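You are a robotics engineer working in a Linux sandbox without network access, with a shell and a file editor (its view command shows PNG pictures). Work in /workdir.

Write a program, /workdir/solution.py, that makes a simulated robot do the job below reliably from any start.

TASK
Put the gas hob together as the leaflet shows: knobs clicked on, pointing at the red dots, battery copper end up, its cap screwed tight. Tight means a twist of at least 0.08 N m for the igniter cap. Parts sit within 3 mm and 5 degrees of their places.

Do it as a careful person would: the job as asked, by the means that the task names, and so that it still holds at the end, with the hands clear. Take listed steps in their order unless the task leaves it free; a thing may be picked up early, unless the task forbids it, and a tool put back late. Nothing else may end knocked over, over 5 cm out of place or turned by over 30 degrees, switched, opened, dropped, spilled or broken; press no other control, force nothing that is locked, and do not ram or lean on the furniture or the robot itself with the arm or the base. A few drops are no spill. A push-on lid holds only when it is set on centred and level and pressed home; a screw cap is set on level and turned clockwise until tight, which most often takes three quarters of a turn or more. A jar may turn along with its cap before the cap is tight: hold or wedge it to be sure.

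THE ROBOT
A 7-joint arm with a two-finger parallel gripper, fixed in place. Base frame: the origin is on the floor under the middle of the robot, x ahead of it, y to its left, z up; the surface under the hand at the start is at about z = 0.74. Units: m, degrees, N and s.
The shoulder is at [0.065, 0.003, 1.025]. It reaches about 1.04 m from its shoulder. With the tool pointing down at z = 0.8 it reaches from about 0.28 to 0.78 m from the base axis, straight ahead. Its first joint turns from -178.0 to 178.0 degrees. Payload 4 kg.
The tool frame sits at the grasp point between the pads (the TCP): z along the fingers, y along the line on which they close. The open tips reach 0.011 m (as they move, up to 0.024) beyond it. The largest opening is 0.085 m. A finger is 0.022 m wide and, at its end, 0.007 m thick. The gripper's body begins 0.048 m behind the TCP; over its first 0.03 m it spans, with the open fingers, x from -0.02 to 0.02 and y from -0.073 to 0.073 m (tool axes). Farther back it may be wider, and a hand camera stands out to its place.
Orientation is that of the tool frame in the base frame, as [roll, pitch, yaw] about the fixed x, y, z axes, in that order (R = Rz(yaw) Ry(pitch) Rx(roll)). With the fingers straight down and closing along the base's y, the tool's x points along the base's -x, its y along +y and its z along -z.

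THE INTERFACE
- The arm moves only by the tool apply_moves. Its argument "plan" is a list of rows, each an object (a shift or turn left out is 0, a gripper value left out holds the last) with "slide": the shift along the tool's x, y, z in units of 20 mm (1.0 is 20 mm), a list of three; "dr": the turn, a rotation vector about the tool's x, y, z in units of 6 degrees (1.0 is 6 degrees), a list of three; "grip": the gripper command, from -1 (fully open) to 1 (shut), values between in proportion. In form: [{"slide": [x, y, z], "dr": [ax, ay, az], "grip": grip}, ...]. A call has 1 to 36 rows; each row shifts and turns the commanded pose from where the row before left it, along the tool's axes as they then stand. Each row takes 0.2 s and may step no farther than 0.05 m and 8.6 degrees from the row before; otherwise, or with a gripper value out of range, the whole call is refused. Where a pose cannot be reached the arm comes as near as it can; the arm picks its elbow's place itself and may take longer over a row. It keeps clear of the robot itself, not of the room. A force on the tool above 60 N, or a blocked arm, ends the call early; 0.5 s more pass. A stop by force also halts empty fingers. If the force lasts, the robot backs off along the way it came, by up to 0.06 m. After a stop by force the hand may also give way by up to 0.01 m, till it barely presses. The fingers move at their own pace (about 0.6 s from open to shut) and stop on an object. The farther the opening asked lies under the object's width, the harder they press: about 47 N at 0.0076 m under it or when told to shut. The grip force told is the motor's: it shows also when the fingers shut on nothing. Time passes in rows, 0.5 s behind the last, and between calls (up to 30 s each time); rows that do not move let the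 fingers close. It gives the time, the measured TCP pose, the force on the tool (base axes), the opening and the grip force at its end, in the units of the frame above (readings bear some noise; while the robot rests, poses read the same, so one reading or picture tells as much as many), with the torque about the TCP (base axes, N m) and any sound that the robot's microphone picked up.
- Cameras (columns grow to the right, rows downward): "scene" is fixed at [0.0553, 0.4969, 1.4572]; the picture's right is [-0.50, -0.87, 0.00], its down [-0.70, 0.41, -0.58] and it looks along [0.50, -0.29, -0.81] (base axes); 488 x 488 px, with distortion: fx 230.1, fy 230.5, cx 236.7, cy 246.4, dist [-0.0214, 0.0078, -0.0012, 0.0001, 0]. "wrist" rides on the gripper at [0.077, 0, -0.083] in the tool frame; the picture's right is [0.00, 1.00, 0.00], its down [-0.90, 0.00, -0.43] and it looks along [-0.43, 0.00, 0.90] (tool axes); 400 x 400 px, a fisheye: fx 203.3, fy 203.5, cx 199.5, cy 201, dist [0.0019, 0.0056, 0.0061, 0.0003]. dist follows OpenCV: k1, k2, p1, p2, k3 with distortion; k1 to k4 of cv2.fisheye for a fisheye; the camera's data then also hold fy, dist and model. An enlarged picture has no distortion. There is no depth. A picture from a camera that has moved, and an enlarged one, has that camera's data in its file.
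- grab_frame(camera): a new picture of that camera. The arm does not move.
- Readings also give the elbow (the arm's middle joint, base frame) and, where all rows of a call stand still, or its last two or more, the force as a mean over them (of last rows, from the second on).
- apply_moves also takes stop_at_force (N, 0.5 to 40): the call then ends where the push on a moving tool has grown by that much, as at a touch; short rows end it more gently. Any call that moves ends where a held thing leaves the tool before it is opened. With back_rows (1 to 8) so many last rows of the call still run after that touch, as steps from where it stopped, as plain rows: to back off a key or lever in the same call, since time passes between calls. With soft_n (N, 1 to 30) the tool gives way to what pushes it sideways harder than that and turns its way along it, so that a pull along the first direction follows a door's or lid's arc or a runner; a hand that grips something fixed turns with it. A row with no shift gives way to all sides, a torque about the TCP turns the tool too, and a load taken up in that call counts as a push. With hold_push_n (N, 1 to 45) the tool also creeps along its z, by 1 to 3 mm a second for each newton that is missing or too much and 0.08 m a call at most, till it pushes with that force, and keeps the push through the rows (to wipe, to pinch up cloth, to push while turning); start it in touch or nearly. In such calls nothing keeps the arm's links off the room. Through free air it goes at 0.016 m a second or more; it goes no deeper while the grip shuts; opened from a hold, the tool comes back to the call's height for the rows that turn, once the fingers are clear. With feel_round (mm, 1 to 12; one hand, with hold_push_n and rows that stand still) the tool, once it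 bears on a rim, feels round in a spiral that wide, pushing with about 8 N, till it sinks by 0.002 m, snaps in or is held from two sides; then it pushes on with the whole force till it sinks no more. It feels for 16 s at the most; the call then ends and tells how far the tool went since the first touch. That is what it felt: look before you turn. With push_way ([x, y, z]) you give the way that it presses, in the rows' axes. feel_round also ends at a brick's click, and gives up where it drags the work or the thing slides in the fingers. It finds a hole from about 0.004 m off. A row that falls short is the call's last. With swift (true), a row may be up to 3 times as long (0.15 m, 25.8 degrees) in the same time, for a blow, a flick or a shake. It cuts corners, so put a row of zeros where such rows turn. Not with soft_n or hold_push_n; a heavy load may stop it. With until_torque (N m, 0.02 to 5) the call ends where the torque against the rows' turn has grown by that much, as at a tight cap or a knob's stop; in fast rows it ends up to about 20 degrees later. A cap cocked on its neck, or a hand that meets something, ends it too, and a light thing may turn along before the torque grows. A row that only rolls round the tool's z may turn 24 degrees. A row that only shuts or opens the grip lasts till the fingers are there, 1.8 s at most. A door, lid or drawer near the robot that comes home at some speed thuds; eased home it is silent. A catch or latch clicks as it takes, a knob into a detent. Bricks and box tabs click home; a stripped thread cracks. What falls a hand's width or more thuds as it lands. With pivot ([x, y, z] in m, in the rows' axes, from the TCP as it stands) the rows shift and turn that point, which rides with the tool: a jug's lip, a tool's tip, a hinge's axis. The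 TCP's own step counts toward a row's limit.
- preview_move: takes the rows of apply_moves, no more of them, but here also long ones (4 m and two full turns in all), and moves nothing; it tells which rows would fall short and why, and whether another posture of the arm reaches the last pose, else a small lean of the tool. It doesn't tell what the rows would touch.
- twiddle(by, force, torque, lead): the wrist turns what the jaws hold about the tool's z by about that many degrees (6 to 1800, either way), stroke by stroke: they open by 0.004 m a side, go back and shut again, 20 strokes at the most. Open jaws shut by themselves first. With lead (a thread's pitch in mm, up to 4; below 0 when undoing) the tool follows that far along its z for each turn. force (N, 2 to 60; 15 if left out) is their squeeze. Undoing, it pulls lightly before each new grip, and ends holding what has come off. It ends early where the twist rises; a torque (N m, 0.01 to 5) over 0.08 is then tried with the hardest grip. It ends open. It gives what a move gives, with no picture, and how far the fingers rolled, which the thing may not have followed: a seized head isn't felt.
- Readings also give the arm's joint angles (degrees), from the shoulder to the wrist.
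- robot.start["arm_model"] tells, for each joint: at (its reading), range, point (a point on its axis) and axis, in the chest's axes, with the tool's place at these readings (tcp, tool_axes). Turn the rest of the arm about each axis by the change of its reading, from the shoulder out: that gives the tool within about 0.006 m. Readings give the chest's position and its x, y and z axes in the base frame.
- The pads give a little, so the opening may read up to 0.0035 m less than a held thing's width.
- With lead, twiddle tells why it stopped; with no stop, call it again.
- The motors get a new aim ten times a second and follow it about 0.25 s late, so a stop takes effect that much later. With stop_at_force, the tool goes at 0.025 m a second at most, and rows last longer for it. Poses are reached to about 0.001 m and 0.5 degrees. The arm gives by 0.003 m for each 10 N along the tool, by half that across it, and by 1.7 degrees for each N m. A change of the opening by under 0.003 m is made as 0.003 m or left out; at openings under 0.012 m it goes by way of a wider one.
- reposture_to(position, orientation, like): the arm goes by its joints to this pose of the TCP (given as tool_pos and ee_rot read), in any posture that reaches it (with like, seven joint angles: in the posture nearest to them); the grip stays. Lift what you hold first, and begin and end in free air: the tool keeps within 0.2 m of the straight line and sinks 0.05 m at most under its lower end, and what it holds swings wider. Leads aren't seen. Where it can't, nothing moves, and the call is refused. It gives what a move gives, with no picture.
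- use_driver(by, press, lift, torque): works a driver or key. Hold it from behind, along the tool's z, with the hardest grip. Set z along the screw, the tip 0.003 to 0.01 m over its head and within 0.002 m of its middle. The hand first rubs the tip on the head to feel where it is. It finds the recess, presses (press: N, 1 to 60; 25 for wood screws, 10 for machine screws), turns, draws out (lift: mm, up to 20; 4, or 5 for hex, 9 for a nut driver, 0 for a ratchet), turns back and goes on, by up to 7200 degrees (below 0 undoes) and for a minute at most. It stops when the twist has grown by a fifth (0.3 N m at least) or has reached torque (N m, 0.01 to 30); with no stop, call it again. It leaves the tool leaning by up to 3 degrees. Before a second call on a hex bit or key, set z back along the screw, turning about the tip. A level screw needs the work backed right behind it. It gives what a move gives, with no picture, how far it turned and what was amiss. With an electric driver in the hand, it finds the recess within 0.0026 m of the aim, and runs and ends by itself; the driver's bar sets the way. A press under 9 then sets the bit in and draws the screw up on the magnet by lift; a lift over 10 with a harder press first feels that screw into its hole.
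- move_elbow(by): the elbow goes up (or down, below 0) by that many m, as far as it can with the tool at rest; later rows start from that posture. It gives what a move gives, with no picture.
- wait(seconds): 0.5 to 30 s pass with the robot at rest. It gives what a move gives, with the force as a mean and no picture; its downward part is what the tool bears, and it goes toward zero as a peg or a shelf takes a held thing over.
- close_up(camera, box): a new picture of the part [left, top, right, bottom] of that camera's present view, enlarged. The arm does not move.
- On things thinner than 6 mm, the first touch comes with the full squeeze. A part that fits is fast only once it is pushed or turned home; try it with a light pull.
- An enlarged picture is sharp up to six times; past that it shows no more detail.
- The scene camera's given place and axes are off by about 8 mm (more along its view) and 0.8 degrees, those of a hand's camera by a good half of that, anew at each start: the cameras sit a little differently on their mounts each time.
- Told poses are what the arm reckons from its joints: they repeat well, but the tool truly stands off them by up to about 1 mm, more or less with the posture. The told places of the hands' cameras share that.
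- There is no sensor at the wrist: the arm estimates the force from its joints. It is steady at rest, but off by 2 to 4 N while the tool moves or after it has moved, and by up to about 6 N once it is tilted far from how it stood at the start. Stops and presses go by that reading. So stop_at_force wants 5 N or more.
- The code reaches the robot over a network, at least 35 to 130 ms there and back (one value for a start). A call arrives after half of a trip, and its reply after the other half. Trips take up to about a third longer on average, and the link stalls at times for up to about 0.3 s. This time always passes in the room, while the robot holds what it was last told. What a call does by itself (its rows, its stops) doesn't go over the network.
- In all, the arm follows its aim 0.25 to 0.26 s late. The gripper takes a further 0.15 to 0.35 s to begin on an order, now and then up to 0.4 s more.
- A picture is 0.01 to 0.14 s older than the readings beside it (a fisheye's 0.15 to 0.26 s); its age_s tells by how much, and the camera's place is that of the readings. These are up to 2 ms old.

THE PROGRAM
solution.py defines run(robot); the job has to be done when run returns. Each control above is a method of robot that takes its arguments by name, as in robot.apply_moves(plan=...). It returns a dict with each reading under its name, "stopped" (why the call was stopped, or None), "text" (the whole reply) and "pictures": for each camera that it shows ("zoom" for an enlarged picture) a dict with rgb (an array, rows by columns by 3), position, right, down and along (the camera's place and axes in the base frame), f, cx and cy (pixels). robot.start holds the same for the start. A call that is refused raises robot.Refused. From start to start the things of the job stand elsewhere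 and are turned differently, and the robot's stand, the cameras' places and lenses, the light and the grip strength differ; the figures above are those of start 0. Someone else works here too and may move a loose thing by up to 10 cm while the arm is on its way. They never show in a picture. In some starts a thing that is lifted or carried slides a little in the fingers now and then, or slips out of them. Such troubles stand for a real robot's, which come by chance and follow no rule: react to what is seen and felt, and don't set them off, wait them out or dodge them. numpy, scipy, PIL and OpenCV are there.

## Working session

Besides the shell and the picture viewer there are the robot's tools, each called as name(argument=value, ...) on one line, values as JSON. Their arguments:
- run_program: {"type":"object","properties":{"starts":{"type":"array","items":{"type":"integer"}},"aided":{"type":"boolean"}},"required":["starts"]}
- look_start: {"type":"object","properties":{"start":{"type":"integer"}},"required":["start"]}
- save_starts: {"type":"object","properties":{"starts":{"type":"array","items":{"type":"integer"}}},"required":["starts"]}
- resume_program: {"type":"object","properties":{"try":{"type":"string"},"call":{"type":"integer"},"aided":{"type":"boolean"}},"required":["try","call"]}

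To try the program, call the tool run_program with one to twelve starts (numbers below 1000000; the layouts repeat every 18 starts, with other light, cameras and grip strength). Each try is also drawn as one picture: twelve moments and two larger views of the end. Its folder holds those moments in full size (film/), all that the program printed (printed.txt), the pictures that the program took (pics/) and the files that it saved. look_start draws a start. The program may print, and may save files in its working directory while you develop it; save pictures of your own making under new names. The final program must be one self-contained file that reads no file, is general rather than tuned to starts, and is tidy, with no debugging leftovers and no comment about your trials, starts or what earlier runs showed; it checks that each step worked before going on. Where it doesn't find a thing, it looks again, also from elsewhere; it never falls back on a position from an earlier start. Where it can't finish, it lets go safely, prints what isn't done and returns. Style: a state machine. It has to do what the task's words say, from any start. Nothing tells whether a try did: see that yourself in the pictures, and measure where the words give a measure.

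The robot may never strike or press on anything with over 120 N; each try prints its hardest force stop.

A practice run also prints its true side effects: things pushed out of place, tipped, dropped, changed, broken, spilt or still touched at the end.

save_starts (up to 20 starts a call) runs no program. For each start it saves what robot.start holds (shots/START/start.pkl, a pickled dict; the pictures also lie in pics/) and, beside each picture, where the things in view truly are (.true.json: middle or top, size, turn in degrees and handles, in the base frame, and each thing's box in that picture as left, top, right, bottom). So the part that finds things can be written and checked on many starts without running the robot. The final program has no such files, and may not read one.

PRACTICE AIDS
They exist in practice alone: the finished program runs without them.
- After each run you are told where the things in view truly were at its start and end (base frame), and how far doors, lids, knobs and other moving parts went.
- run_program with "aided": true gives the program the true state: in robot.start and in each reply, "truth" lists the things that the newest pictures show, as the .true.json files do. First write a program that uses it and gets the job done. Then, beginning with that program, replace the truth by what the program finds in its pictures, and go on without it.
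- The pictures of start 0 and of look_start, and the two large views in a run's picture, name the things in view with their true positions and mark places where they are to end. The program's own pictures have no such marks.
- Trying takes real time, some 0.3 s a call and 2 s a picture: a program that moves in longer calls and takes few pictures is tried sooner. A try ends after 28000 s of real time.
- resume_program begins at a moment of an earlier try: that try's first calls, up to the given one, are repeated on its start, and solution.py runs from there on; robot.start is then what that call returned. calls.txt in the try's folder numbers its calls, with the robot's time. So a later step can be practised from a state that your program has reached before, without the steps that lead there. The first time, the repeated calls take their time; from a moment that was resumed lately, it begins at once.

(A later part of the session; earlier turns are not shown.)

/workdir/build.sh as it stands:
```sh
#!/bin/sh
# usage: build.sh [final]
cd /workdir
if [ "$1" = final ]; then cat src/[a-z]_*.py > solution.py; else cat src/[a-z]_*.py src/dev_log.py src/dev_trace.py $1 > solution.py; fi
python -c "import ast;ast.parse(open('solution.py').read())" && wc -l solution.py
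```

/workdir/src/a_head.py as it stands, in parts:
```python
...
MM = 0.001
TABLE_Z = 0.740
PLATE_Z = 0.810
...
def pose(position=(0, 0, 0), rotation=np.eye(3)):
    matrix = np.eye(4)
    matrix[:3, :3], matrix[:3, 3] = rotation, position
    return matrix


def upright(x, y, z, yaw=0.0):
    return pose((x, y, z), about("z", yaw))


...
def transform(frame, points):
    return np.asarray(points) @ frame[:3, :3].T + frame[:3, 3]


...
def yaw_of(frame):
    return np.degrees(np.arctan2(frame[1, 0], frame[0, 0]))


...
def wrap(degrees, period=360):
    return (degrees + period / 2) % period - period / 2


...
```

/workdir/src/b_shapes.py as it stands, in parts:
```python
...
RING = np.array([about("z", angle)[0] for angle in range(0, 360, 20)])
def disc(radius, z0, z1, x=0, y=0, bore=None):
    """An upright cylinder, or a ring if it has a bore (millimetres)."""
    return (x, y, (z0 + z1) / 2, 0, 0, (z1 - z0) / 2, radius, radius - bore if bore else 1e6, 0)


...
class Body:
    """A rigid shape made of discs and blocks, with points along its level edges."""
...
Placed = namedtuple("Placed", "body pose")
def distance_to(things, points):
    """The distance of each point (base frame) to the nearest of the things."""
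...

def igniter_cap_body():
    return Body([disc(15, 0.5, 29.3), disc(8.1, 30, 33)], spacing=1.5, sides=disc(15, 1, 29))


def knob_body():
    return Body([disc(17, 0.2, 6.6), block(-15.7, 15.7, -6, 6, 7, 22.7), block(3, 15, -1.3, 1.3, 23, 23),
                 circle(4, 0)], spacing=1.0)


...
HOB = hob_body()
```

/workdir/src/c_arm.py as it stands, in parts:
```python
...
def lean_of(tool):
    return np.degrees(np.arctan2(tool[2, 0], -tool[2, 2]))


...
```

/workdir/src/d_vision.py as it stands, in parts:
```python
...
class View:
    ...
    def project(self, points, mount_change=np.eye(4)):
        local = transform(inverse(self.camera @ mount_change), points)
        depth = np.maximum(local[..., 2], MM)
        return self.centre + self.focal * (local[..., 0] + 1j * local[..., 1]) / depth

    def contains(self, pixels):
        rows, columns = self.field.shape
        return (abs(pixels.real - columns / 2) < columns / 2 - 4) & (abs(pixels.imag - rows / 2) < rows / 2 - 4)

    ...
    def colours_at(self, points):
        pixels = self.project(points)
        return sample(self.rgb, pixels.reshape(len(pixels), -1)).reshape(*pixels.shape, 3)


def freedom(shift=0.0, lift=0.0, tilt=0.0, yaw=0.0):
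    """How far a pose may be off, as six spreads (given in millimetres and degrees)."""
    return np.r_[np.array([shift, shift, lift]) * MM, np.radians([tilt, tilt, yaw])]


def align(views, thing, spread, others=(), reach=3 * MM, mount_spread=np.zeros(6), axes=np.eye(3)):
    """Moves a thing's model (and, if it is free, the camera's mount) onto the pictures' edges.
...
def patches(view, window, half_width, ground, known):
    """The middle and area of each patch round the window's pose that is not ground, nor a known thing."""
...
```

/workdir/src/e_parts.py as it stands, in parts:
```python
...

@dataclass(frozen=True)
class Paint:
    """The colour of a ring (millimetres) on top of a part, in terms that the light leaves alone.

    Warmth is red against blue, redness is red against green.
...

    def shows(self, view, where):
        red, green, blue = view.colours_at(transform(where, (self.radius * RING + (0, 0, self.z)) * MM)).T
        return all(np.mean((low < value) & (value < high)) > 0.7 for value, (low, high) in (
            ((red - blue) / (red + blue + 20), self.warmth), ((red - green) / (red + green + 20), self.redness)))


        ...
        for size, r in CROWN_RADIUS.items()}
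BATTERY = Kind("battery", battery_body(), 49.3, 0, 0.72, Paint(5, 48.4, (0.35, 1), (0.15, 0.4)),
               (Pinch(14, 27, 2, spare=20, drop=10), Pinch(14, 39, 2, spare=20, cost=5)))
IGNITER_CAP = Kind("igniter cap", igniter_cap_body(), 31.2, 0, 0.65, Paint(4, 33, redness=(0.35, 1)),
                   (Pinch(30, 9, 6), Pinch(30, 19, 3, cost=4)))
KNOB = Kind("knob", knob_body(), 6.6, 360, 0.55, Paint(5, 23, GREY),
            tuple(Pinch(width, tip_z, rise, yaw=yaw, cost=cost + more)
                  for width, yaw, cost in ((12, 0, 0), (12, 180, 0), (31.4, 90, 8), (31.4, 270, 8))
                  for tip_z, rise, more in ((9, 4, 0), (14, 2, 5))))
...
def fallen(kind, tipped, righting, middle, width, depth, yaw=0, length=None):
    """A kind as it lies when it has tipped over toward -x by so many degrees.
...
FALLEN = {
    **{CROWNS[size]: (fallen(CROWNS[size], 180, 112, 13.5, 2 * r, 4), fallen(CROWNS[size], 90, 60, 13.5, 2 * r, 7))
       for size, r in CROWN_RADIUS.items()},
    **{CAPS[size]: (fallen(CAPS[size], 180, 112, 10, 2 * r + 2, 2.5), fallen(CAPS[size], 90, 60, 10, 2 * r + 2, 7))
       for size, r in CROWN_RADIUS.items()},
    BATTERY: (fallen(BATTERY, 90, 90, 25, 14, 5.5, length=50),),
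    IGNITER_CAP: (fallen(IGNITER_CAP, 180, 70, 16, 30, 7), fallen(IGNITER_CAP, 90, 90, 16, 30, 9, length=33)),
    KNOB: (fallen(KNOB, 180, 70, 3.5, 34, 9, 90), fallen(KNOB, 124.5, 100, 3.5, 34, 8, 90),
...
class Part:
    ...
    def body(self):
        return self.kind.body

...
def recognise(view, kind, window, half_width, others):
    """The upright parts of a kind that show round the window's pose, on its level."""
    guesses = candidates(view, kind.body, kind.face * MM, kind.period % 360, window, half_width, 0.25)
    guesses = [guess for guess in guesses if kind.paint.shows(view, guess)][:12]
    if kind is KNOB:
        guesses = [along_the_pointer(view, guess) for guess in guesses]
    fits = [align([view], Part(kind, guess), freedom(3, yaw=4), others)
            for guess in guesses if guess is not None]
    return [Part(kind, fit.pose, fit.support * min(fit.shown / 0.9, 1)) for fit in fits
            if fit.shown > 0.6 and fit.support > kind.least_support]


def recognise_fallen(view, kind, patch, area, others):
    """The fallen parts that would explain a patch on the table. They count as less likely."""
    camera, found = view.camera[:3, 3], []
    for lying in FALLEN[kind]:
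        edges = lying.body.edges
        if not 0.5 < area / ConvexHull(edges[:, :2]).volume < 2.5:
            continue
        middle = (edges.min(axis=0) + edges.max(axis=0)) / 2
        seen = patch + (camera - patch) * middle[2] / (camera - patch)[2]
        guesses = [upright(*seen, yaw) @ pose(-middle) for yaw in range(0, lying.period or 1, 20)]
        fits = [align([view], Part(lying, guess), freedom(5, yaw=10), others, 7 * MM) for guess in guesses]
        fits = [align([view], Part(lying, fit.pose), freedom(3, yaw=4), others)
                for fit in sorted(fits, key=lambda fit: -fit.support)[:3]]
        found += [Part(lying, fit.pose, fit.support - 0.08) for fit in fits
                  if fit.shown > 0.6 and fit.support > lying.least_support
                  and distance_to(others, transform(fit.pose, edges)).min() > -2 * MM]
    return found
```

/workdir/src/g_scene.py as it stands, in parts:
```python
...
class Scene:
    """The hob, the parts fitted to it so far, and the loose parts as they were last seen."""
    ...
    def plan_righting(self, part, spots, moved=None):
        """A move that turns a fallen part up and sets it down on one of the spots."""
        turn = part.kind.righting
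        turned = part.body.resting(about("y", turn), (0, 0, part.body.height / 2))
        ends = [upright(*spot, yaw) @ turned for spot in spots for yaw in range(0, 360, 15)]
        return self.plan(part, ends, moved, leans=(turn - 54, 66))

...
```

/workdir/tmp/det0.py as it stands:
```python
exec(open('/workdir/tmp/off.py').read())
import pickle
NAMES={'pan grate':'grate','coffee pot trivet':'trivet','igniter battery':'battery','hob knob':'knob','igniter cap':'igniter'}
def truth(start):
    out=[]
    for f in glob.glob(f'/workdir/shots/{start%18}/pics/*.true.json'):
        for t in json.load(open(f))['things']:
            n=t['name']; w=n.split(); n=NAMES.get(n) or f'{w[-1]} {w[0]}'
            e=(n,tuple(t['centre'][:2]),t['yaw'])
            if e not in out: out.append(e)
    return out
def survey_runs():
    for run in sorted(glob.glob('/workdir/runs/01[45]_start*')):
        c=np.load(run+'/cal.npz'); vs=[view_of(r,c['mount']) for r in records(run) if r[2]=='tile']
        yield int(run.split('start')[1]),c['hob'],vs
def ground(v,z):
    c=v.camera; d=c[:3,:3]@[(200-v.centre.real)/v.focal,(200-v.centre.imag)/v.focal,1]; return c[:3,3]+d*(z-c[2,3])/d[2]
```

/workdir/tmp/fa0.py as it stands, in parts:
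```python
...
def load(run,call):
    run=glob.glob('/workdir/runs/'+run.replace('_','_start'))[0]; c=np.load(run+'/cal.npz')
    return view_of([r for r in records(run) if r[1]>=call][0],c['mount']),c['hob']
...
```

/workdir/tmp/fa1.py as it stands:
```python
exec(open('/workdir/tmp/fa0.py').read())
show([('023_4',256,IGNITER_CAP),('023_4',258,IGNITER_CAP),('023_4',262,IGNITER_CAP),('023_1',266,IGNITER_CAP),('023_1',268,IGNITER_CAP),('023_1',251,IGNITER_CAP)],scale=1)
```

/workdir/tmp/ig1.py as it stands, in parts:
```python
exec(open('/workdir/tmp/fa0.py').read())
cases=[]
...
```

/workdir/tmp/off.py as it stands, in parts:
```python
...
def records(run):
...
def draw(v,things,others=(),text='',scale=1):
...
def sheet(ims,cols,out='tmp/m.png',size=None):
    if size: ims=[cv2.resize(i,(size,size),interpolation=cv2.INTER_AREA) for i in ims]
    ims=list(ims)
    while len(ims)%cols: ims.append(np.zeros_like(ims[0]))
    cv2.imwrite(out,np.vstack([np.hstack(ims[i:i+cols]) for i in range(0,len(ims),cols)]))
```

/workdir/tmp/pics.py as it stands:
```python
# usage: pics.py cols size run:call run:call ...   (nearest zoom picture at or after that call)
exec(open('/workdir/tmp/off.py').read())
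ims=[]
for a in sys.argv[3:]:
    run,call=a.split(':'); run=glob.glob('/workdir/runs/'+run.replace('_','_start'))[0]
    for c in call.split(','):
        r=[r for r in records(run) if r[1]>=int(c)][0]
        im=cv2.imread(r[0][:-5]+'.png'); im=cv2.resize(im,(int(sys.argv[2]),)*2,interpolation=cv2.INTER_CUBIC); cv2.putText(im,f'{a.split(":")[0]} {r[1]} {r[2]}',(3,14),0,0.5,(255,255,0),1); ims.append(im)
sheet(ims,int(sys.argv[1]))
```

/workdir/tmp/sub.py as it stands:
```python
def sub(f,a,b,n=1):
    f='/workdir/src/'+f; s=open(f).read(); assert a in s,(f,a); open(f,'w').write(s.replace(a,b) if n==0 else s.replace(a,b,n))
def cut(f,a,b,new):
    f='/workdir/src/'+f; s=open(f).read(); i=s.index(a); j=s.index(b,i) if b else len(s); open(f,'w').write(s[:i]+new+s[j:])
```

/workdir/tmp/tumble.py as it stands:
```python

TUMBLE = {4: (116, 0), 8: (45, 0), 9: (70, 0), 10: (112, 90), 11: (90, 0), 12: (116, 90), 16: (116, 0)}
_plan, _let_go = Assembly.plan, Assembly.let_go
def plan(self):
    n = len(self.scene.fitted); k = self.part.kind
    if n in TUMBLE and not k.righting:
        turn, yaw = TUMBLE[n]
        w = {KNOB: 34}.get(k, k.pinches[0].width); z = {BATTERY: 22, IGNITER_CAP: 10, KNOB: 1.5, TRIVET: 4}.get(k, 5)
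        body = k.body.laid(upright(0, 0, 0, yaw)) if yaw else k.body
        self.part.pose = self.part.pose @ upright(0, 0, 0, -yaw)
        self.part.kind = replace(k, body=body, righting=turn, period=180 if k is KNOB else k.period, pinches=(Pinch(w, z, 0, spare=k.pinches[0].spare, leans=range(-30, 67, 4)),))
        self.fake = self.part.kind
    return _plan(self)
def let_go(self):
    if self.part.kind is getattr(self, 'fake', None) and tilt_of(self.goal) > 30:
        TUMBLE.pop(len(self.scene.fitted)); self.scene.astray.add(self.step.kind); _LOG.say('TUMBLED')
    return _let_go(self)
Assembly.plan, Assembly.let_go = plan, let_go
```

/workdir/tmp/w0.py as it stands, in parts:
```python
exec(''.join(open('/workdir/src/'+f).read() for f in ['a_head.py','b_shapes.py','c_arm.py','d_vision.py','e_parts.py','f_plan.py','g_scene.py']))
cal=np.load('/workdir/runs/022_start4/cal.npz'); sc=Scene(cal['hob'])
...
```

View /workdir/tmp/m.png

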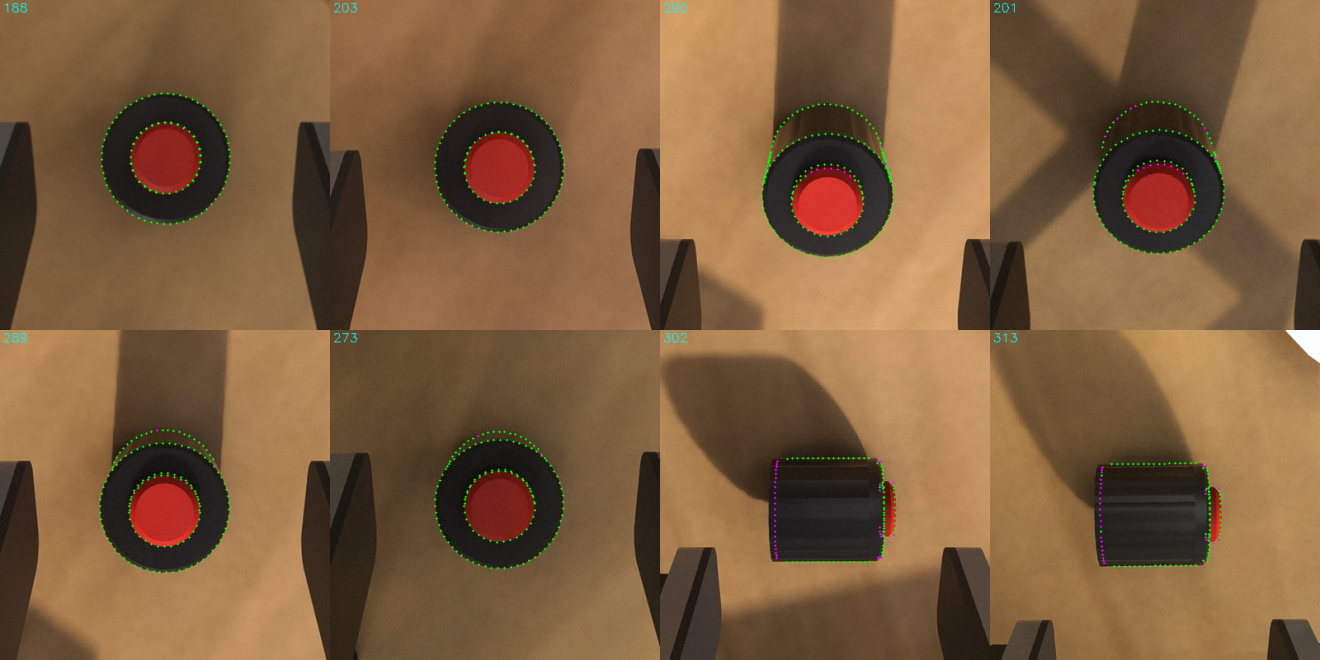

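```bash
cd /workdir && cat > tmp/ig2.py <<'E'
exec(open('/workdir/tmp/fa0.py').read())
V=[]
for run in ('023_4','023_1'):
    d='/workdir/runs/'+run.replace('_','_start'); P={'023_4':(.389,-.390),'023_1':(.409,-.405)}[run]
    for r in records(d):
        if r[1]>(250 if run=='023_4' else 248):
            v,hob=load(run,r[1])
            if v.contains(v.project(np.array([*P,.755]))) : V.append((run,r[1],r[2],v,hob,P))
V=V[:5]+V[-28:-20]
for top,bt in ((29.3,33),(30.5,33.6),(30.8,34)):
    b=Body([disc(15,0,top),disc(8.1,top+.7,bt)],spacing=1.5,sides=disc(15,1,29))
    k=fallen(replace(IGNITER_CAP,body=b),90,90,16,30,9,length=33); print(top,bt)
    for run,n,tag,v,hob,P in V:
        fs=[align([v],Part(k,align([v],Part(k,upright(*P,TABLE_Z,y)),freedom(5,yaw=10),[],7*MM).pose),freedom(3,yaw=4)) for y in range(0,360,20)]
        fs.sort(key=lambda f:-f.support); o=[]
        for f in fs:
            if all(abs(wrap(yaw_of(f.pose)-y))>15 for y,_ in o): o.append((yaw_of(f.pose),f.support))
        print('  ',run,n,tag,[(round(y),round(float(s),2)) for y,s in o[:3]])
E
time python tmp/ig2.py
```

```text
29.3 33
   023_4 256 choose [(-105, 0.76), (-15, 0.75), (75, 0.74)]
   023_4 258 approach [(-15, 0.75), (165, 0.68), (77, 0.42)]
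   023_4 262 recover [(165, 0.87), (-15, 0.84), (-105, 0.81)]
   023_4 264 choose [(-105, 0.76), (-14, 0.72), (165, 0.69)]
   023_4 266 approach [(-15, 0.76), (165, 0.68), (78, 0.41)]
   023_1 276 approach [(-15, 0.75), (165, 0.69), (78, 0.43)]
   023_1 280 recover [(165, 0.86), (-15, 0.81), (-105, 0.68)]
   023_1 282 choose [(-15, 0.71), (-104, 0.69), (165, 0.65)]
   023_1 284 approach [(-15, 0.79), (165, 0.7), (60, 0.45)]
   023_1 288 recover [(-15, 0.87), (165, 0.75), (-105, 0.66)]
   023_1 290 choose [(-105, 0.76), (165, 0.67), (-15, 0.64)]
   023_1 292 approach [(-15, 0.78), (165, 0.69), (77, 0.42)]
   023_1 296 recover [(-15, 0.89), (165, 0.88), (-105, 0.79)]
30.5 33.6
   023_4 256 choose [(-14, 0.81), (165, 0.7), (75, 0.63)]
   023_4 258 approach [(-15, 0.99), (165, 0.88), (78, 0.44)]
   023_4 262 recover [(-14, 0.92), (166, 0.89), (75, 0.58)]
   023_4 264 choose [(-14, 0.9), (166, 0.8), (75, 0.61)]
   023_4 266 approach [(-15, 0.99), (165, 0.88), (81, 0.4)]
   023_1 276 approach [(-15, 0.99), (165, 0.89), (5, 0.45)]
   023_1 280 recover [(-15, 0.9), (165, 0.82), (76, 0.63)]
   023_1 282 choose [(-15, 0.84), (165, 0.75), (-101, 0.58)]
   023_1 284 approach [(-15, 0.98), (165, 0.91), (-170, 0.39)]
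   023_1 288 recover [(-15, 0.88), (165, 0.87), (-105, 0.56)]
   023_1 290 choose [(-15, 0.85), (165, 0.81), (-105, 0.61)]
   023_1 292 approach [(-15, 0.99), (165, 0.89), (78, 0.43)]
   023_1 296 recover [(-15, 0.9), (165, 0.86), (75, 0.64)]
30.8 34
   023_4 256 choose [(-14, 0.83), (166, 0.73), (75, 0.62)]
   023_4 258 approach [(-15, 0.91), (165, 0.87), (96, 0.38)]
   023_4 262 recover [(-14, 0.93), (166, 0.87), (75, 0.6)]
   023_4 264 choose [(-14, 0.87), (166, 0.73), (75, 0.62)]
   023_4 266 approach [(-15, 0.9), (165, 0.88), (81, 0.39)]
   023_1 276 approach [(-15, 0.9), (165, 0.89), (78, 0.41)]
   023_1 280 recover [(-15, 0.89), (165, 0.81), (75, 0.72)]
   023_1 282 choose [(-15, 0.85), (165, 0.73), (-102, 0.6)]
   023_1 284 approach [(165, 0.91), (-15, 0.9), (78, 0.4)]
   023_1 288 recover [(-15, 0.9), (165, 0.89), (-105, 0.61)]
   023_1 290 choose [(-15, 0.88), (165, 0.77), (-106, 0.68)]
   023_1 292 approach [(-15, 0.92), (165, 0.89), (78, 0.44)]
   023_1 296 recover [(-15, 0.93), (165, 0.9), (75, 0.65)]
real	0m10.963s
user	0m10.900s
sys	0m0.256s
```

```bash
cd /workdir && cat > tmp/ed.py <<'E'
exec(open('/workdir/tmp/sub.py').read())
cut('b_shapes.py','def igniter_cap_body(','def knob_body','''def igniter_cap_body(rim=29.3):
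    """Its rim is rounded, so that it looks higher from the side than from above."""
    return Body([disc(15, 0.5, rim), disc(8.1, rim + 0.7, rim + 3.6)], spacing=1.5, sides=disc(15, 1, 29))


''')
sub('e_parts.py','''fallen(IGNITER_CAP, 90, 90, 16, 30, 9, length=33)),''','''
                  fallen(replace(IGNITER_CAP, body=igniter_cap_body(rim=30.8)), 90, 90, 16, 30, 9, length=33)),''')
sub('e_parts.py','30, 7), \n','30, 7),\n')
E
python tmp/ed.py; python tmp/fa1.py; sed -i 's/^TUMBLE = .*/TUMBLE = {9: (70, 0), 10: (112, 90), 11: (90, 0), 12: (116, 90), 13: (80, 90), 16: (116, 0)}/' tmp/tumble.py && ./build.sh tmp/tumble.py
```

```text
023_4 256 2.0s [('igniter cap', 90, 0.391, -0.391, 0.79)] upright: []
023_4 258 1.7s [('igniter cap', 90, 0.391, -0.39, 0.77)] upright: []
023_4 262 2.2s [('igniter cap', 90, 0.391, -0.392, 0.91)] upright: []
023_1 266 1.7s [('trivet', 0, 0.319, -0.468, 0.85), ('igniter cap', 90, 0.41, -0.406, 0.85)] upright: []
023_1 268 1.5s [('igniter cap', 90, 0.41, -0.406, 0.79)] upright: []
023_1 251 2.1s [('grate', 0, 0.698, 0.447, 0.99)] upright: []
1463 solution.py
```

run_program(starts=[4,1])

```text
start 4: the program ran to its end; ended at 1572 s after 445 calls; force stops 0; side effects: none; picture: runs/024_start4/film.png
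truly, at the start (base frame, m): large burner crown middle [0.223, 0.271, 0.749], turned 92.0 degrees; large burner cap middle [0.366, -0.446, 0.747], turned -94.0 degrees; medium burner crown middle [0.224, 0.386, 0.749], turned 15.0 degrees; medium burner cap middle [0.295, -0.335, 0.747], turned -25.0 degrees; small burner crown middle [0.589, 0.533, 0.749], turned -157.0 degrees; small burner cap middle [0.231, -0.222, 0.747], turned 147.0 degrees; medium burner crown middle [0.372, 0.338, 0.749], turned -106.0 degrees; medium burner cap middle [0.263, -0.436, 0.747], turned 132.0 degrees; pan grate middle [0.572, 0.372, 0.761], turned -88.0 degrees; pan grate middle [0.588, -0.394, 0.761], turned -95.0 degrees; coffee pot trivet middle [0.27, -0.608, 0.746], turned 62.0 degrees; igniter battery middle [0.418, -0.546, 0.765], turned 170.0 degrees; hob knob middle [0.294, 0.515, 0.751], turned 70.0 degrees; hob knob middle [0.342, 0.417, 0.751], turned -128.0 degrees; hob knob middle [0.351, 0.508, 0.751], turned -2.0 degrees; hob knob middle [0.382, 0.635, 0.751], turned -104.0 degrees
truly, at the end (base frame, m): large burner crown middle [0.377, 0.146, 0.821], turned 77.0 degrees; large burner cap middle [0.378, 0.145, 0.832], turned -4.0 degrees; medium burner cap middle [0.522, 0.146, 0.832], turned 50.0 degrees; small burner cap middle [0.376, -0.055, 0.832], turned 147.0 degrees; medium burner crown middle [0.523, 0.146, 0.821], turned -135.0 degrees; medium burner cap middle [0.524, -0.055, 0.832], turned -169.0 degrees; pan grate middle [0.572, 0.372, 0.761], turned -88.0 degrees; pan grate middle [0.588, -0.394, 0.761], turned -95.0 degrees; coffee pot trivet middle [0.27, -0.608, 0.746], turned 62.0 degrees; hob knob middle [0.511, -0.205, 0.824],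 turned -90.0 degrees; hob knob middle [0.243, 0.445, 0.752], turned -162.0 degrees; hob knob middle [0.329, 0.479, 0.751], turned -60.0 degrees; hob knob middle [0.382, 0.635, 0.751], turned -104.0 degrees; igniter cap middle [0.572, -0.205, 0.828], turned 179.0 degrees; table gas hob middle [0.461, 0.003, 0.783], turned -90.0 degrees
Not done: knob, knob, knob, grate, grate, trivet

start 1: the program ran to its end; ended at 1082 s after 396 calls; force stops 0; side effects: none; picture: runs/024_start1/film.png
truly, at the start (base frame, m): large burner crown middle [0.284, 0.404, 0.749], turned -46.0 degrees; large burner cap middle [0.418, -0.344, 0.747], turned -88.0 degrees; medium burner crown middle [0.259, 0.519, 0.749], turned -146.0 degrees; medium burner cap middle [0.459, -0.25, 0.747], turned -93.0 degrees; small burner crown middle [0.456, 0.466, 0.749], turned -155.0 degrees; small burner cap middle [0.326, -0.25, 0.747], turned -137.0 degrees; medium burner crown middle [0.43, 0.363, 0.749], turned -50.0 degrees; medium burner cap middle [0.32, -0.34, 0.747], turned 31.0 degrees; pan grate middle [0.698, 0.447, 0.761], turned -99.0 degrees; pan grate middle [0.705, -0.334, 0.761], turned -85.0 degrees; coffee pot trivet middle [0.32, -0.468, 0.746], turned 68.0 degrees; igniter battery middle [0.429, -0.448, 0.765], turned -2.0 degrees; hob knob middle [0.279, 0.599, 0.751], turned -20.0 degrees; hob knob middle [0.474, 0.605, 0.751], turned -103.0 degrees; hob knob middle [0.374, 0.694, 0.751], turned 6.0 degrees; hob knob middle [0.399, 0.585, 0.751], turned 32.0 degrees
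truly, at the end (base frame, m): large burner crown middle [0.428, 0.195, 0.821], turned -90.0 degrees; large burner cap middle [0.427, 0.195, 0.832], turned -13.0 degrees; medium burner crown middle [0.573, -0.004, 0.821], turned 140.0 degrees; medium burner cap middle [0.573, 0.195, 0.832], turned -3.0 degrees; small burner crown middle [0.428, -0.005, 0.821], turned 160.0 degrees; small burner cap middle [0.427, -0.005, 0.832], turned -62.0 degrees; medium burner crown middle [0.574, 0.196, 0.821], turned -95.0 degrees; medium burner cap middle [0.573, -0.005, 0.832], turned 91.0 degrees; pan grate middle [0.698, 0.447, 0.761], turned -99.0 degrees; pan grate middle [0.705, -0.334, 0.761], turned -85.0 degrees; coffee pot trivet middle [0.32, -0.468, 0.746], turned 68.0 degrees; igniter battery middle [0.622, -0.155, 0.81], turned -21.0 degrees; hob knob middle [0.279, 0.599, 0.751], turned -20.0 degrees; hob knob middle [0.474, 0.605, 0.751], turned -103.0 degrees; hob knob middle [0.374, 0.694, 0.751], turned 6.0 degrees; hob knob middle [0.399, 0.585, 0.751], turned 32.0 degrees
Not done: igniter cap, knob, knob, knob, knob, grate, grate, trivet
```

```bash
cd /workdir; for s in 4 1; do echo == $s; grep -n "====\|TUMBLED\|held s\|RECOVER\|-> SURVEY\|plan -> CH\|screw ->\|check ->" runs/024_start$s/log.txt | cut -c1-170| sed -n '/igniter/,$p' | head -60; done
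```

```text
== 4
279:   # plan -> APPROACH 4.8s ==== igniter cap/70 at [0.474, -0.584, 0.74] fitting False pinch w30 yaw0 lean 26 cost 7.4
291:   # held s0.95 v0.53 d [0.4, -0.8, 0.3] r [0.1, -0.1, 0.2]
295:   # TUMBLED
302:   # plan -> APPROACH 13.1s ==== igniter cap/90 at [0.389, -0.388, 0.74] fitting False pinch w30 yaw0 lean -2 cost 1.8
314:   # held s0.99 v0.82 d [-1.0, -0.3, -0.6] r [0.2, 0.3, 0.0]
324:   # plan -> APPROACH 13.6s ==== igniter cap/90 at [0.331, -0.478, 0.74] fitting False pinch w30 yaw180 lean 0 cost 2.1
336:   # held s0.77 v0.72 d [1.0, 0.1, -0.8] r [-0.1, -0.8, 0.1]
347:   # plan -> APPROACH 6.4s ==== igniter cap/90 at [0.335, -0.488, 0.74] fitting False pinch w30 yaw0 lean 50 cost 16.0
359:   # held s1.00 v0.20 d [-0.5, 0.0, -0.4] r [-0.0, 1.2, -0.4]
369:   # plan -> APPROACH 0.2s ==== igniter cap at [0.238, -0.48, 0.74] fitting True pinch w30 yaw0 lean 0 cost 1.1
381:   # held s0.95 v0.75 d [0.5, -0.2, 0.7] r [-0.1, -0.4, 0.0]
391:   # screw -> LET_GO 0.1s height left -1.2
397:   # check -> CHOOSE 0.1s 
402:   # plan -> APPROACH 4.3s ==== knob/112 at [0.343, 0.418, 0.74] fitting False pinch w34 yaw0 lean -2 cost 6.0
414:   # held s0.88 v1.00 d [-0.3, -0.3, -0.4] r [0.2, 0.1, 1.0]
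424:   # plan -> APPROACH 2.1s ==== knob/112 at [0.351, 0.507, 0.74] fitting False pinch w34 yaw0 lean -2 cost 4.9
436:   # held s0.82 v0.97 d [-0.7, -0.5, -0.5] r [0.2, 1.3, 0.4]
446:   # plan -> APPROACH 4.1s ==== knob/112 at [0.36, 0.391, 0.74] fitting False pinch w34 yaw0 lean 66 cost 20.6
458:   # held s0.80 v0.65 d [1.3, 0.0, -1.6] r [-0.2, -2.1, -0.3]
462:   # TUMBLED
469:   # plan -> APPROACH 0.1s ==== knob at [0.294, 0.515, 0.74] fitting True pinch w12 yaw0 lean 0 cost 3.5
481:   # held s0.97 v0.65 d [0.1, -0.5, -0.6] r [0.1, -1.9, 0.0]
495:   # check -> CHOOSE 0.2s 
499:   # plan -> CHOOSE 114.3s 
503:   # plan -> APPROACH 3.7s ==== knob/90 at [0.24, 0.57, 0.74] fitting False pinch w34 yaw0 lean -2 cost 4.5
515:   # held s0.89 v0.96 d [-0.4, 0.3, -0.4] r [-0.3, 0.9, 0.9]
525:   # plan -> CHOOSE 116.1s 
529:   # plan -> APPROACH 7.9s ==== knob/90 at [0.329, 0.481, 0.74] fitting False pinch w34 yaw0 lean -2 cost 5.0
541:   # held s0.89 v0.96 d [-0.4, -0.0, -0.1] r [-0.4, 1.0, 1.0]
551:   # plan -> CHOOSE 124.5s 
555:   # plan -> APPROACH 8.3s ==== knob/90 at [0.328, 0.482, 0.74] fitting False pinch w34 yaw0 lean -2 cost 5.0
567:   # held s0.89 v0.97 d [-0.7, -0.4, 0.0] r [-0.3, 0.9, 1.1]
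577:   # plan -> CHOOSE 115.3s 
581:   # plan -> APPROACH 7.6s ==== knob/90 at [0.329, 0.481, 0.74] fitting False pinch w34 yaw0 lean -2 cost 5.0
593:   # held s0.88 v0.97 d [0.3, -0.1, 0.2] r [-0.2, -0.6, 1.0]
603:   # plan -> CHOOSE 112.7s 
607:   # plan -> APPROACH 7.1s ==== knob/90 at [0.33, 0.481, 0.74] fitting False pinch w34 yaw0 lean -2 cost 5.0
619:   # held s0.90 v0.96 d [-0.1, -0.5, -0.3] r [-0.3, 1.0, 1.5]
630:   # plan -> CHOOSE 109.0s 
634:   # plan -> APPROACH 7.1s ==== knob/90 at [0.329, 0.481, 0.74] fitting False pinch w34 yaw0 lean -2 cost 5.0
646:   # held s0.86 v0.97 d [0.4, -0.1, 0.1] r [-0.4, -0.6, 1.6]
656:   # plan -> CHOOSE 120.0s 
660:   # plan -> APPROACH 8.0s ==== knob/90 at [0.329, 0.481, 0.74] fitting False pinch w34 yaw0 lean -2 cost 5.0
672:   # held s0.89 v0.97 d [-0.5, -0.1, -0.3] r [-0.4, 0.9, 0.7]
682:   # plan -> CHOOSE 111.6s 
686:   # plan -> APPROACH 7.3s ==== knob/90 at [0.329, 0.482, 0.74] fitting False pinch w34 yaw0 lean -2 cost 5.0
698:   # held s0.88 v0.97 d [-0.1, -0.3, 0.0] r [-0.3, 1.0, 1.5]
708:   # plan -> CHOOSE 105.5s 
712:   # plan -> APPROACH 6.6s ==== knob/90 at [0.329, 0.48, 0.74] fitting False pinch w34 yaw0 lean -2 cost 5.0
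724:   # held s0.88 v0.97 d [0.6, -1.3, 0.1] r [-0.2, -0.5, 1.0]
734:   # plan -> CHOOSE 97.8s 
738:   # plan -> APPROACH 6.6s ==== knob/90 at [0.329, 0.481, 0.74] fitting False pinch w34 yaw0 lean -2 cost 5.0
750:   # held s0.89 v0.96 d [-0.2, -0.1, -0.2] r [0.0, 1.0, 0.8]
760:   # plan -> CHOOSE 102.7s 
764:   # plan -> APPROACH 6.8s ==== knob/90 at [0.329, 0.481, 0.74] fitting False pinch w34 yaw0 lean -2 cost 5.0
776:   # held s0.87 v0.96 d [0.3, -1.0, 0.2] r [-0.1, -0.6, 1.1]
786:   # plan -> CHOOSE 103.0s 
790:   # plan -> APPROACH 6.5s ==== knob/90 at [0.33, 0.481, 0.74] fitting False pinch w34 yaw0 lean -2 cost 5.0
802:   # held s0.88 v0.97 d [-0.3, -0.4, -0.2] r [-0.3, 1.0, 1.4]
== 1
278:   # plan -> APPROACH 5.2s ==== igniter cap/70 at [0.575, -0.5, 0.74] fitting False pinch w30 yaw0 lean 26 cost 7.4
290:   # held s1.00 v0.55 d [-0.5, -0.8, -0.2] r [0.1, 0.1, 0.3]
294:   # TUMBLED
301:   # plan -> APPROACH 15.6s ==== igniter cap/90 at [0.407, -0.406, 0.74] fitting False pinch w30 yaw0 lean -2 cost 1.8
313:   # held s0.99 v0.81 d [-0.7, -0.2, -1.4] r [0.1, 0.5, 0.4]
323:   # plan -> APPROACH 5.4s ==== igniter cap/90 at [0.441, -0.399, 0.74] fitting False pinch w30 yaw0 lean 50 cost 15.9
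335:   # held s1.00 v0.20 d [-0.6, 0.1, -0.9] r [-0.1, 2.4, 0.2]
345:   # plan -> APPROACH 8.1s ==== igniter cap/70 at [0.468, -0.31, 0.74] fitting False pinch w30 yaw0 lean 26 cost 10.5
357:   # held s0.93 v0.63 d [0.3, -0.4, 0.8] r [0.1, -0.4, 0.4]
368:   # plan -> APPROACH 4.1s ==== igniter cap/90 at [0.456, -0.302, 0.74] fitting False pinch w30 yaw0 lean 50 cost 16.4
372:   # approach -> RECOVER 0.1s 
381:   # plan -> APPROACH 14.1s ==== igniter cap/90 at [0.457, -0.302, 0.74] fitting False pinch w30 yaw0 lean -2 cost 1.9
393:   # held s0.92 v0.82 d [0.1, 0.1, -0.9] r [-0.1, -1.9, 0.0]
403:   # plan -> APPROACH 5.7s ==== igniter cap/90 at [0.47, -0.37, 0.74] fitting False pinch w30 yaw0 lean 50 cost 16.3
415:   # held s1.00 v0.19 d [-0.9, -0.1, -0.7] r [0.1, 2.2, 0.4]
425:   # plan -> APPROACH 7.5s ==== igniter cap/70 at [0.468, -0.31, 0.74] fitting False pinch w30 yaw0 lean 26 cost 10.5
437:   # held s0.98 v0.62 d [0.3, 0.3, 0.2] r [0.1, -0.6, 0.3]
448:   # choose -> SURVEY 0.0s 
476:   # plan -> APPROACH 12.1s ==== igniter cap/90 at [0.455, -0.301, 0.74] fitting False pinch w30 yaw180 lean 0 cost 1.5
488:   # held s0.93 v0.73 d [0.7, 0.4, -1.0] r [-0.2, 0.7, 0.1]
498:   # plan -> APPROACH 5.1s ==== igniter cap/90 at [0.47, -0.369, 0.74] fitting False pinch w30 yaw0 lean 50 cost 16.3
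510:   # held s1.00 v0.19 d [-0.9, 0.1, -1.2] r [-0.1, 2.8, -0.1]
514:   # held s1.00 v0.19 d [0.1, 0.0, -0.3] r [-0.0, 0.1, 0.5]
524:   # plan -> APPROACH 7.4s ==== igniter cap/70 at [0.468, -0.309, 0.74] fitting False pinch w30 yaw0 lean 26 cost 10.5
536:   # held s0.96 v0.62 d [0.1, -0.3, 1.5] r [-0.4, -0.3, -1.0]
547:   # plan -> APPROACH 12.1s ==== igniter cap/90 at [0.456, -0.318, 0.74] fitting False pinch w30 yaw180 lean 0 cost 1.6
559:   # held s0.93 v0.76 d [0.5, 0.2, -1.1] r [-0.1, 1.6, -0.5]
569:   # plan -> APPROACH 5.4s ==== igniter cap/90 at [0.47, -0.371, 0.74] fitting False pinch w30 yaw0 lean 50 cost 16.3
581:   # held s1.00 v0.18 d [-0.9, -0.3, -0.8] r [0.4, 2.7, 0.4]
591:   # plan -> APPROACH 7.9s ==== igniter cap/70 at [0.467, -0.31, 0.74] fitting False pinch w30 yaw0 lean 26 cost 10.5
603:   # held s0.91 v0.62 d [0.1, -0.2, -0.5] r [0.1, -0.5, 0.3]
614:   # choose -> SURVEY 0.0s 
646:   # plan -> APPROACH 14.4s ==== igniter cap/90 at [0.455, -0.301, 0.74] fitting False pinch w30 yaw180 lean 0 cost 1.5
658:   # held s0.93 v0.73 d [0.5, 0.6, -0.9] r [-0.4, 0.6, -0.1]
669:   # plan -> APPROACH 5.6s ==== igniter cap/90 at [0.47, -0.368, 0.74] fitting False pinch w30 yaw0 lean 50 cost 16.3
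```

```bash
cd /workdir && grep -n "close_up\|====" runs/024_start1/log.txt | sed -n '/igniter/,$p' | cut -c1-110 | head -22; sed -n 460,500p runs/024_start4/log.txt | grep "close_up\|plan ->" | cut -c1-100; python tmp/pics.py 4 330 024_1:182,184,190,196,198,204,209,211 024_4:281,283,304,320
```

```text
278:   # plan -> APPROACH 5.2s ==== igniter cap/70 at [0.575, -0.5, 0.74] fitting False pinch w30 yaw0 lean 26
280:156 close_up {'box': [157, 191, 245, 279]}
289:161 close_up {'box': [139, 130, 264, 255]}
299:166 close_up {'box': [136, 98, 263, 224]}
301:   # plan -> APPROACH 15.6s ==== igniter cap/90 at [0.407, -0.406, 0.74] fitting False pinch w30 yaw0 lean
303:168 close_up {'box': [145, 125, 257, 237]}
312:173 close_up {'box': [121, 115, 283, 277]}
321:178 close_up {'box': [137, 99, 263, 225]}
323:   # plan -> APPROACH 5.4s ==== igniter cap/90 at [0.441, -0.399, 0.74] fitting False pinch w30 yaw0 lean 
325:180 close_up {'box': [151, 211, 254, 313]}
334:185 close_up {'box': [130, 118, 272, 261]}
343:190 close_up {'box': [137, 96, 263, 222]}
345:   # plan -> APPROACH 8.1s ==== igniter cap/70 at [0.468, -0.31, 0.74] fitting False pinch w30 yaw0 lean 2
347:192 close_up {'box': [158, 190, 245, 277]}
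356:197 close_up {'box': [138, 130, 264, 257]}
366:203 close_up {'box': [137, 96, 263, 222]}
368:   # plan -> APPROACH 4.1s ==== igniter cap/90 at [0.456, -0.302, 0.74] fitting False pinch w30 yaw0 lean 
370:205 close_up {'box': [149, 210, 252, 313]}
376:209 close_up {'box': [116, 72, 284, 240]}
379:211 close_up {'box': [135, 91, 265, 220]}
381:   # plan -> APPROACH 14.1s ==== igniter cap/90 at [0.457, -0.302, 0.74] fitting False pinch w30 yaw0 lean
383:213 close_up {'box': [146, 124, 258, 236]}
259 close_up {'box': [137, 100, 264, 227]}
   # plan -> APPROACH 0.1s ==== knob at [0.294, 0.515, 0.74] fitting True pinch w12 yaw0 lean 0 cost
261 close_up {'box': [153, 151, 247, 246]}
266 close_up {'box': [131, 143, 269, 281]}
273 close_up {'box': [138, 138, 263, 263]}
275 close_up {'box': [133, 88, 265, 220]}
   # plan -> CHOOSE 114.3s 
```

View /workdir/tmp/m.png

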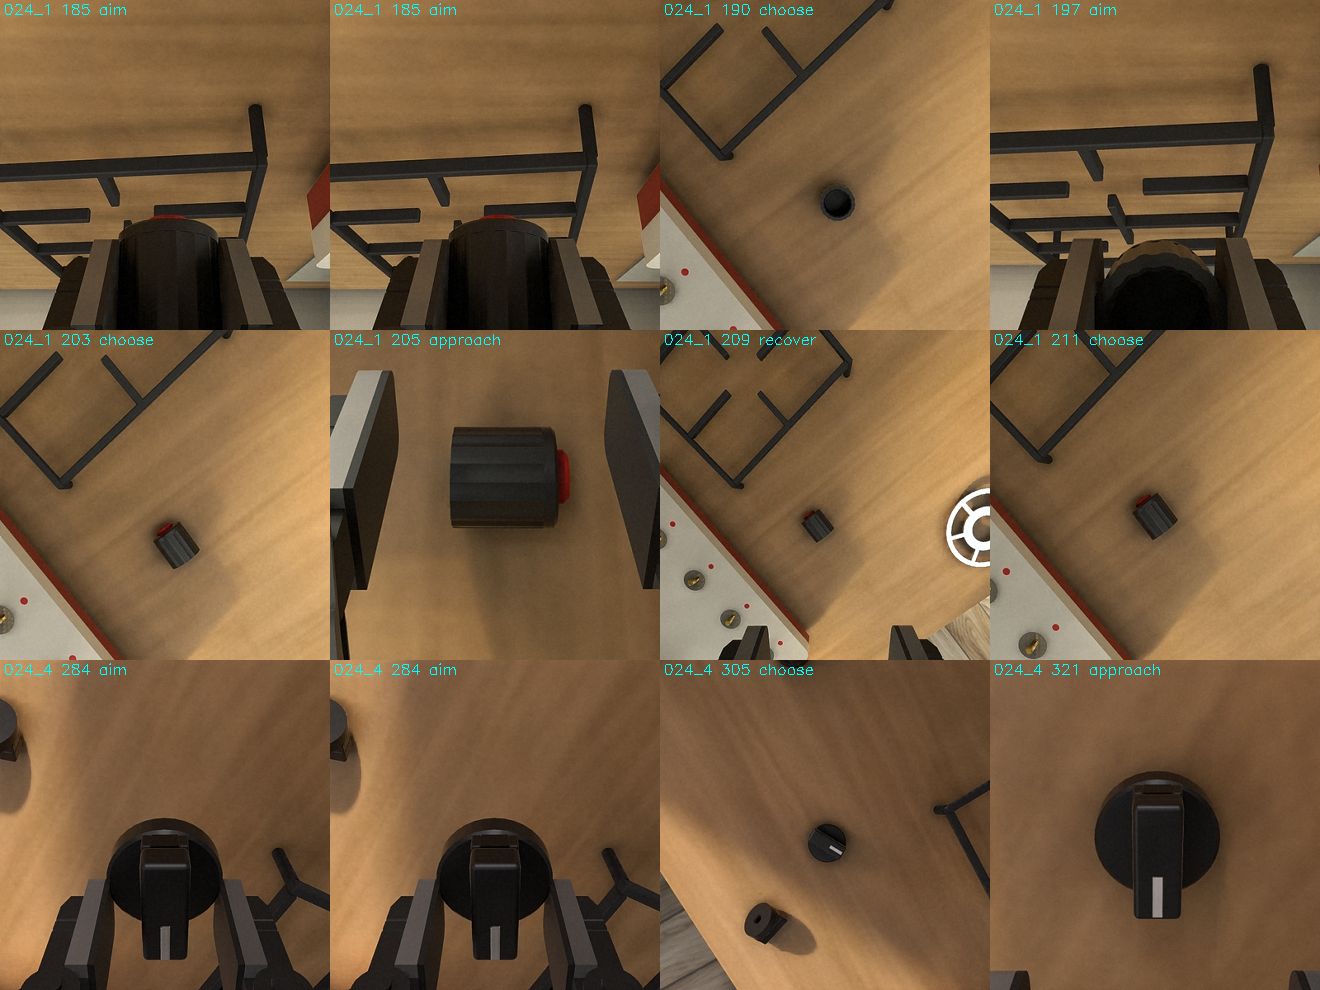

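```bash
cd /workdir && cat > tmp/ed.py <<'E'
exec(open('/workdir/tmp/sub.py').read())
cut('e_parts.py','    def shows(self','\n\n@dataclass(frozen=True)\nclass Pinch','''    def share(self, view, where):
        """How much of the ring has its colour."""
        red, green, blue = view.colours_at(transform(where, (self.radius * RING + (0, 0, self.z)) * MM)).T
        return min(np.mean((low < value) & (value < high)) for value, (low, high) in (
            ((red - blue) / (red + blue + 20), self.warmth), ((red - green) / (red + green + 20), self.redness)))
''')
sub('e_parts.py','kind.paint.shows(view, guess)]','kind.paint.share(view, guess) > 0.7]')
sub('e_parts.py','Paint(5, 48.4,','Paint(5, 46,')
cut('e_parts.py','        fits = [align([view], Part(lying, fit.pose), freedom(3, yaw=4), others)','    return found','''        fits = [align([view], Part(lying, fit.pose), freedom(3, yaw=4), others)
                for fit in sorted(fits, key=lambda fit: -fit.support)[:6]]
        found += [Part(lying, fit.pose, fit.support - 0.28 + 0.2 * lying.paint.share(view, fit.pose @ lying.body.frame))
                  for fit in fits if fit.shown > 0.6 and fit.support > lying.least_support
                  and distance_to(others, transform(fit.pose, edges)).min() > -2 * MM]
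''')
E
python tmp/ed.py
cat > tmp/fa2.py <<'E'
exec(open('/workdir/tmp/fa0.py').read())
def hyp(run,call,kind):
    v,hob=load(run,call); sc=Scene(hob); m=ground(v,TABLE_Z); out=[]
    for p in patches(v,upright(*m),0.2,sc.table,[Placed(HOB,hob)]):
        if np.linalg.norm(p[0]-m)<0.09: out+=recognise_fallen(v,kind,*p,[Placed(HOB,hob)])
    out.sort(key=lambda p:-p.quality); o=[]
    for p in out:
        if all(p.kind is not q.kind or (p.kind.period and abs(wrap(yaw_of(p.pose)-yaw_of(q.pose),p.kind.period))>15) for q in o): o.append(p)
    print(run,v.n,v.tag,[(p.kind.righting,round(yaw_of(p.pose)),round(float(p.quality),2)) for p in o[:4]])
    return v,o
if sys.argv[0].endswith('fa2.py'):
  ims=[]
  for run,calls,kind in (('024_1',(166,168,178,180,190,203,205,209,211),IGNITER_CAP),('023_4',(256,262,264),IGNITER_CAP),('024_4',(275,),KNOB)):
    for c in calls:
        v,o=hyp(run,c,kind); ims.append(draw(v,o[:1]))
  for run in ('023_4','023_1'):
    L=open('/workdir/runs/'+run.replace('_','_start')+'/log.txt').read().split('\n')
    for i,l in enumerate(L):
        if '==== battery/90' in l:
            for n in (int(L[i-2].split()[0]),int(L[i+2].split()[0])):
                v,o=hyp(run,n,BATTERY); ims.append(draw(v,o[:1]))
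  sheet(ims,7,size=220)
E
python tmp/fa2.py
cat > tmp/w1.py <<'E'
exec(open('/workdir/tmp/off.py').read())
sc=Scene(upright(.45,0,PLATE_Z)); sc.fitted=[]
for kind,ls in FALLEN.items():
  for k in ls:
    o=[]; t=time.time()
    for yaw in range(0,k.period or 1,60):
        p=Part(k,upright(.33,.48,.74,yaw)); sc.loose=[p]
        m=sc.plan_righting(p,[p.pose[:3,3]])
        o.append((round(lean_of(m.grasp)),m.pinch.yaw,round(m.cost)) if m else None)
    print(k.name,k.righting,'tip %.1f h %.1f'%(k.pinches[0].tip_z,k.body.height*1000),o,'%.0fs'%(time.time()-t),flush=True)
E
python tmp/w1.py
```

```text
024_1 166 choose [(90, -16, 0.74), (90, 164, 0.49)]
024_1 168 approach [(90, -16, 0.63), (90, 164, 0.47)]
024_1 178 choose [(90, 15, 0.84), (90, -165, 0.7)]
024_1 180 approach [(90, 15, 0.67), (90, -165, 0.52)]
024_1 190 choose [(70, 0, 0.53)]
024_1 203 choose [(90, 90, 0.44)]
024_1 205 approach [(90, -180, 0.82), (90, 0, 0.6)]
024_1 209 recover [(90, -180, 0.68), (90, 0, 0.58)]
024_1 211 choose [(90, 0, 0.54), (90, 90, 0.52)]
023_4 256 choose [(90, -14, 0.69), (90, 165, 0.46)]
023_4 262 recover [(90, -14, 0.91), (90, 166, 0.63)]
023_4 264 choose [(90, -14, 0.88), (90, 166, 0.55)]
024_4 275 choose [(100, 108, 0.75)]
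023_4 206 choose [(90, -31, 0.84)]
023_4 208 approach [(90, -31, 0.91), (90, 149, 0.52)]
023_4 219 choose [(90, -105, 0.74)]
023_4 221 approach [(90, -105, 0.9)]
023_1 191 choose [(90, -15, 0.84), (90, 165, 0.43)]
023_1 193 approach [(90, -15, 0.85), (90, 165, 0.52)]
023_1 204 choose [(90, -89, 0.68)]
023_1 206 approach [(90, -90, 0.85)]
large crown 112 tip 1.5 h 19.0 [(58, 0, 16)] 0s
large crown 60 tip 23.0 h 60.0 [(10, 0, 5), (10, 0, 4), (22, 0, 7), (10, 180, 6), (10, 180, 5), (10, 180, 6)] 1s
medium crown 112 tip 1.5 h 19.0 [(58, 0, 16)] 0s
medium crown 60 tip 19.0 h 52.0 [(14, 0, 7), (18, 0, 6), (22, 0, 7), (10, 180, 6), (10, 180, 5), (10, 180, 6)] 1s
small crown 112 tip 1.5 h 19.0 [(58, 0, 17)] 0s
small crown 60 tip 14.0 h 42.0 [(10, 180, 8), None, (10, 180, 8), (10, 180, 6), (10, 180, 5), (10, 180, 6)] 1s
large cap 112 tip 1.5 h 14.0 [(58, 0, 16)] 0s
large cap 60 tip 24.0 h 62.0 [(18, 0, 8), (18, 0, 6), (22, 0, 8), (10, 180, 6), (10, 180, 5), (10, 180, 6)] 1s
medium cap 112 tip 1.5 h 14.0 [(58, 0, 16)] 0s
medium cap 60 tip 20.0 h 54.0 [(10, 180, 8), None, (10, 180, 8), (10, 180, 6), (10, 180, 5), (10, 180, 6)] 1s
small cap 112 tip 1.5 h 14.0 [(58, 0, 17)] 0s
small cap 60 tip 15.0 h 44.0 [(10, 180, 8), None, (10, 180, 8), (10, 180, 7), (10, 180, 6), (10, 180, 7)] 1s
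battery 90 tip 1.5 h 14.0 [(38, 0, 13), None, None, None, None, (38, 0, 13)] 1s
igniter cap 70 tip 9.9 h 32.4 [(26, 0, 10)] 0s
igniter cap 90 tip 6.0 h 30.0 [(50, 0, 16), None, None, (50, 0, 16), None, None] 1s
knob 70 tip 10.5 h 23.0 [(38, 0, 12)] 0s
knob 100 tip 7.8 h 31.7 [None, None, None, None, None, None] 0s
knob 75 tip 9.2 h 34.4 [None, None, None, None, None, None] 1s
trivet 112 tip 1.3 h 12.0 [None] 0s
```

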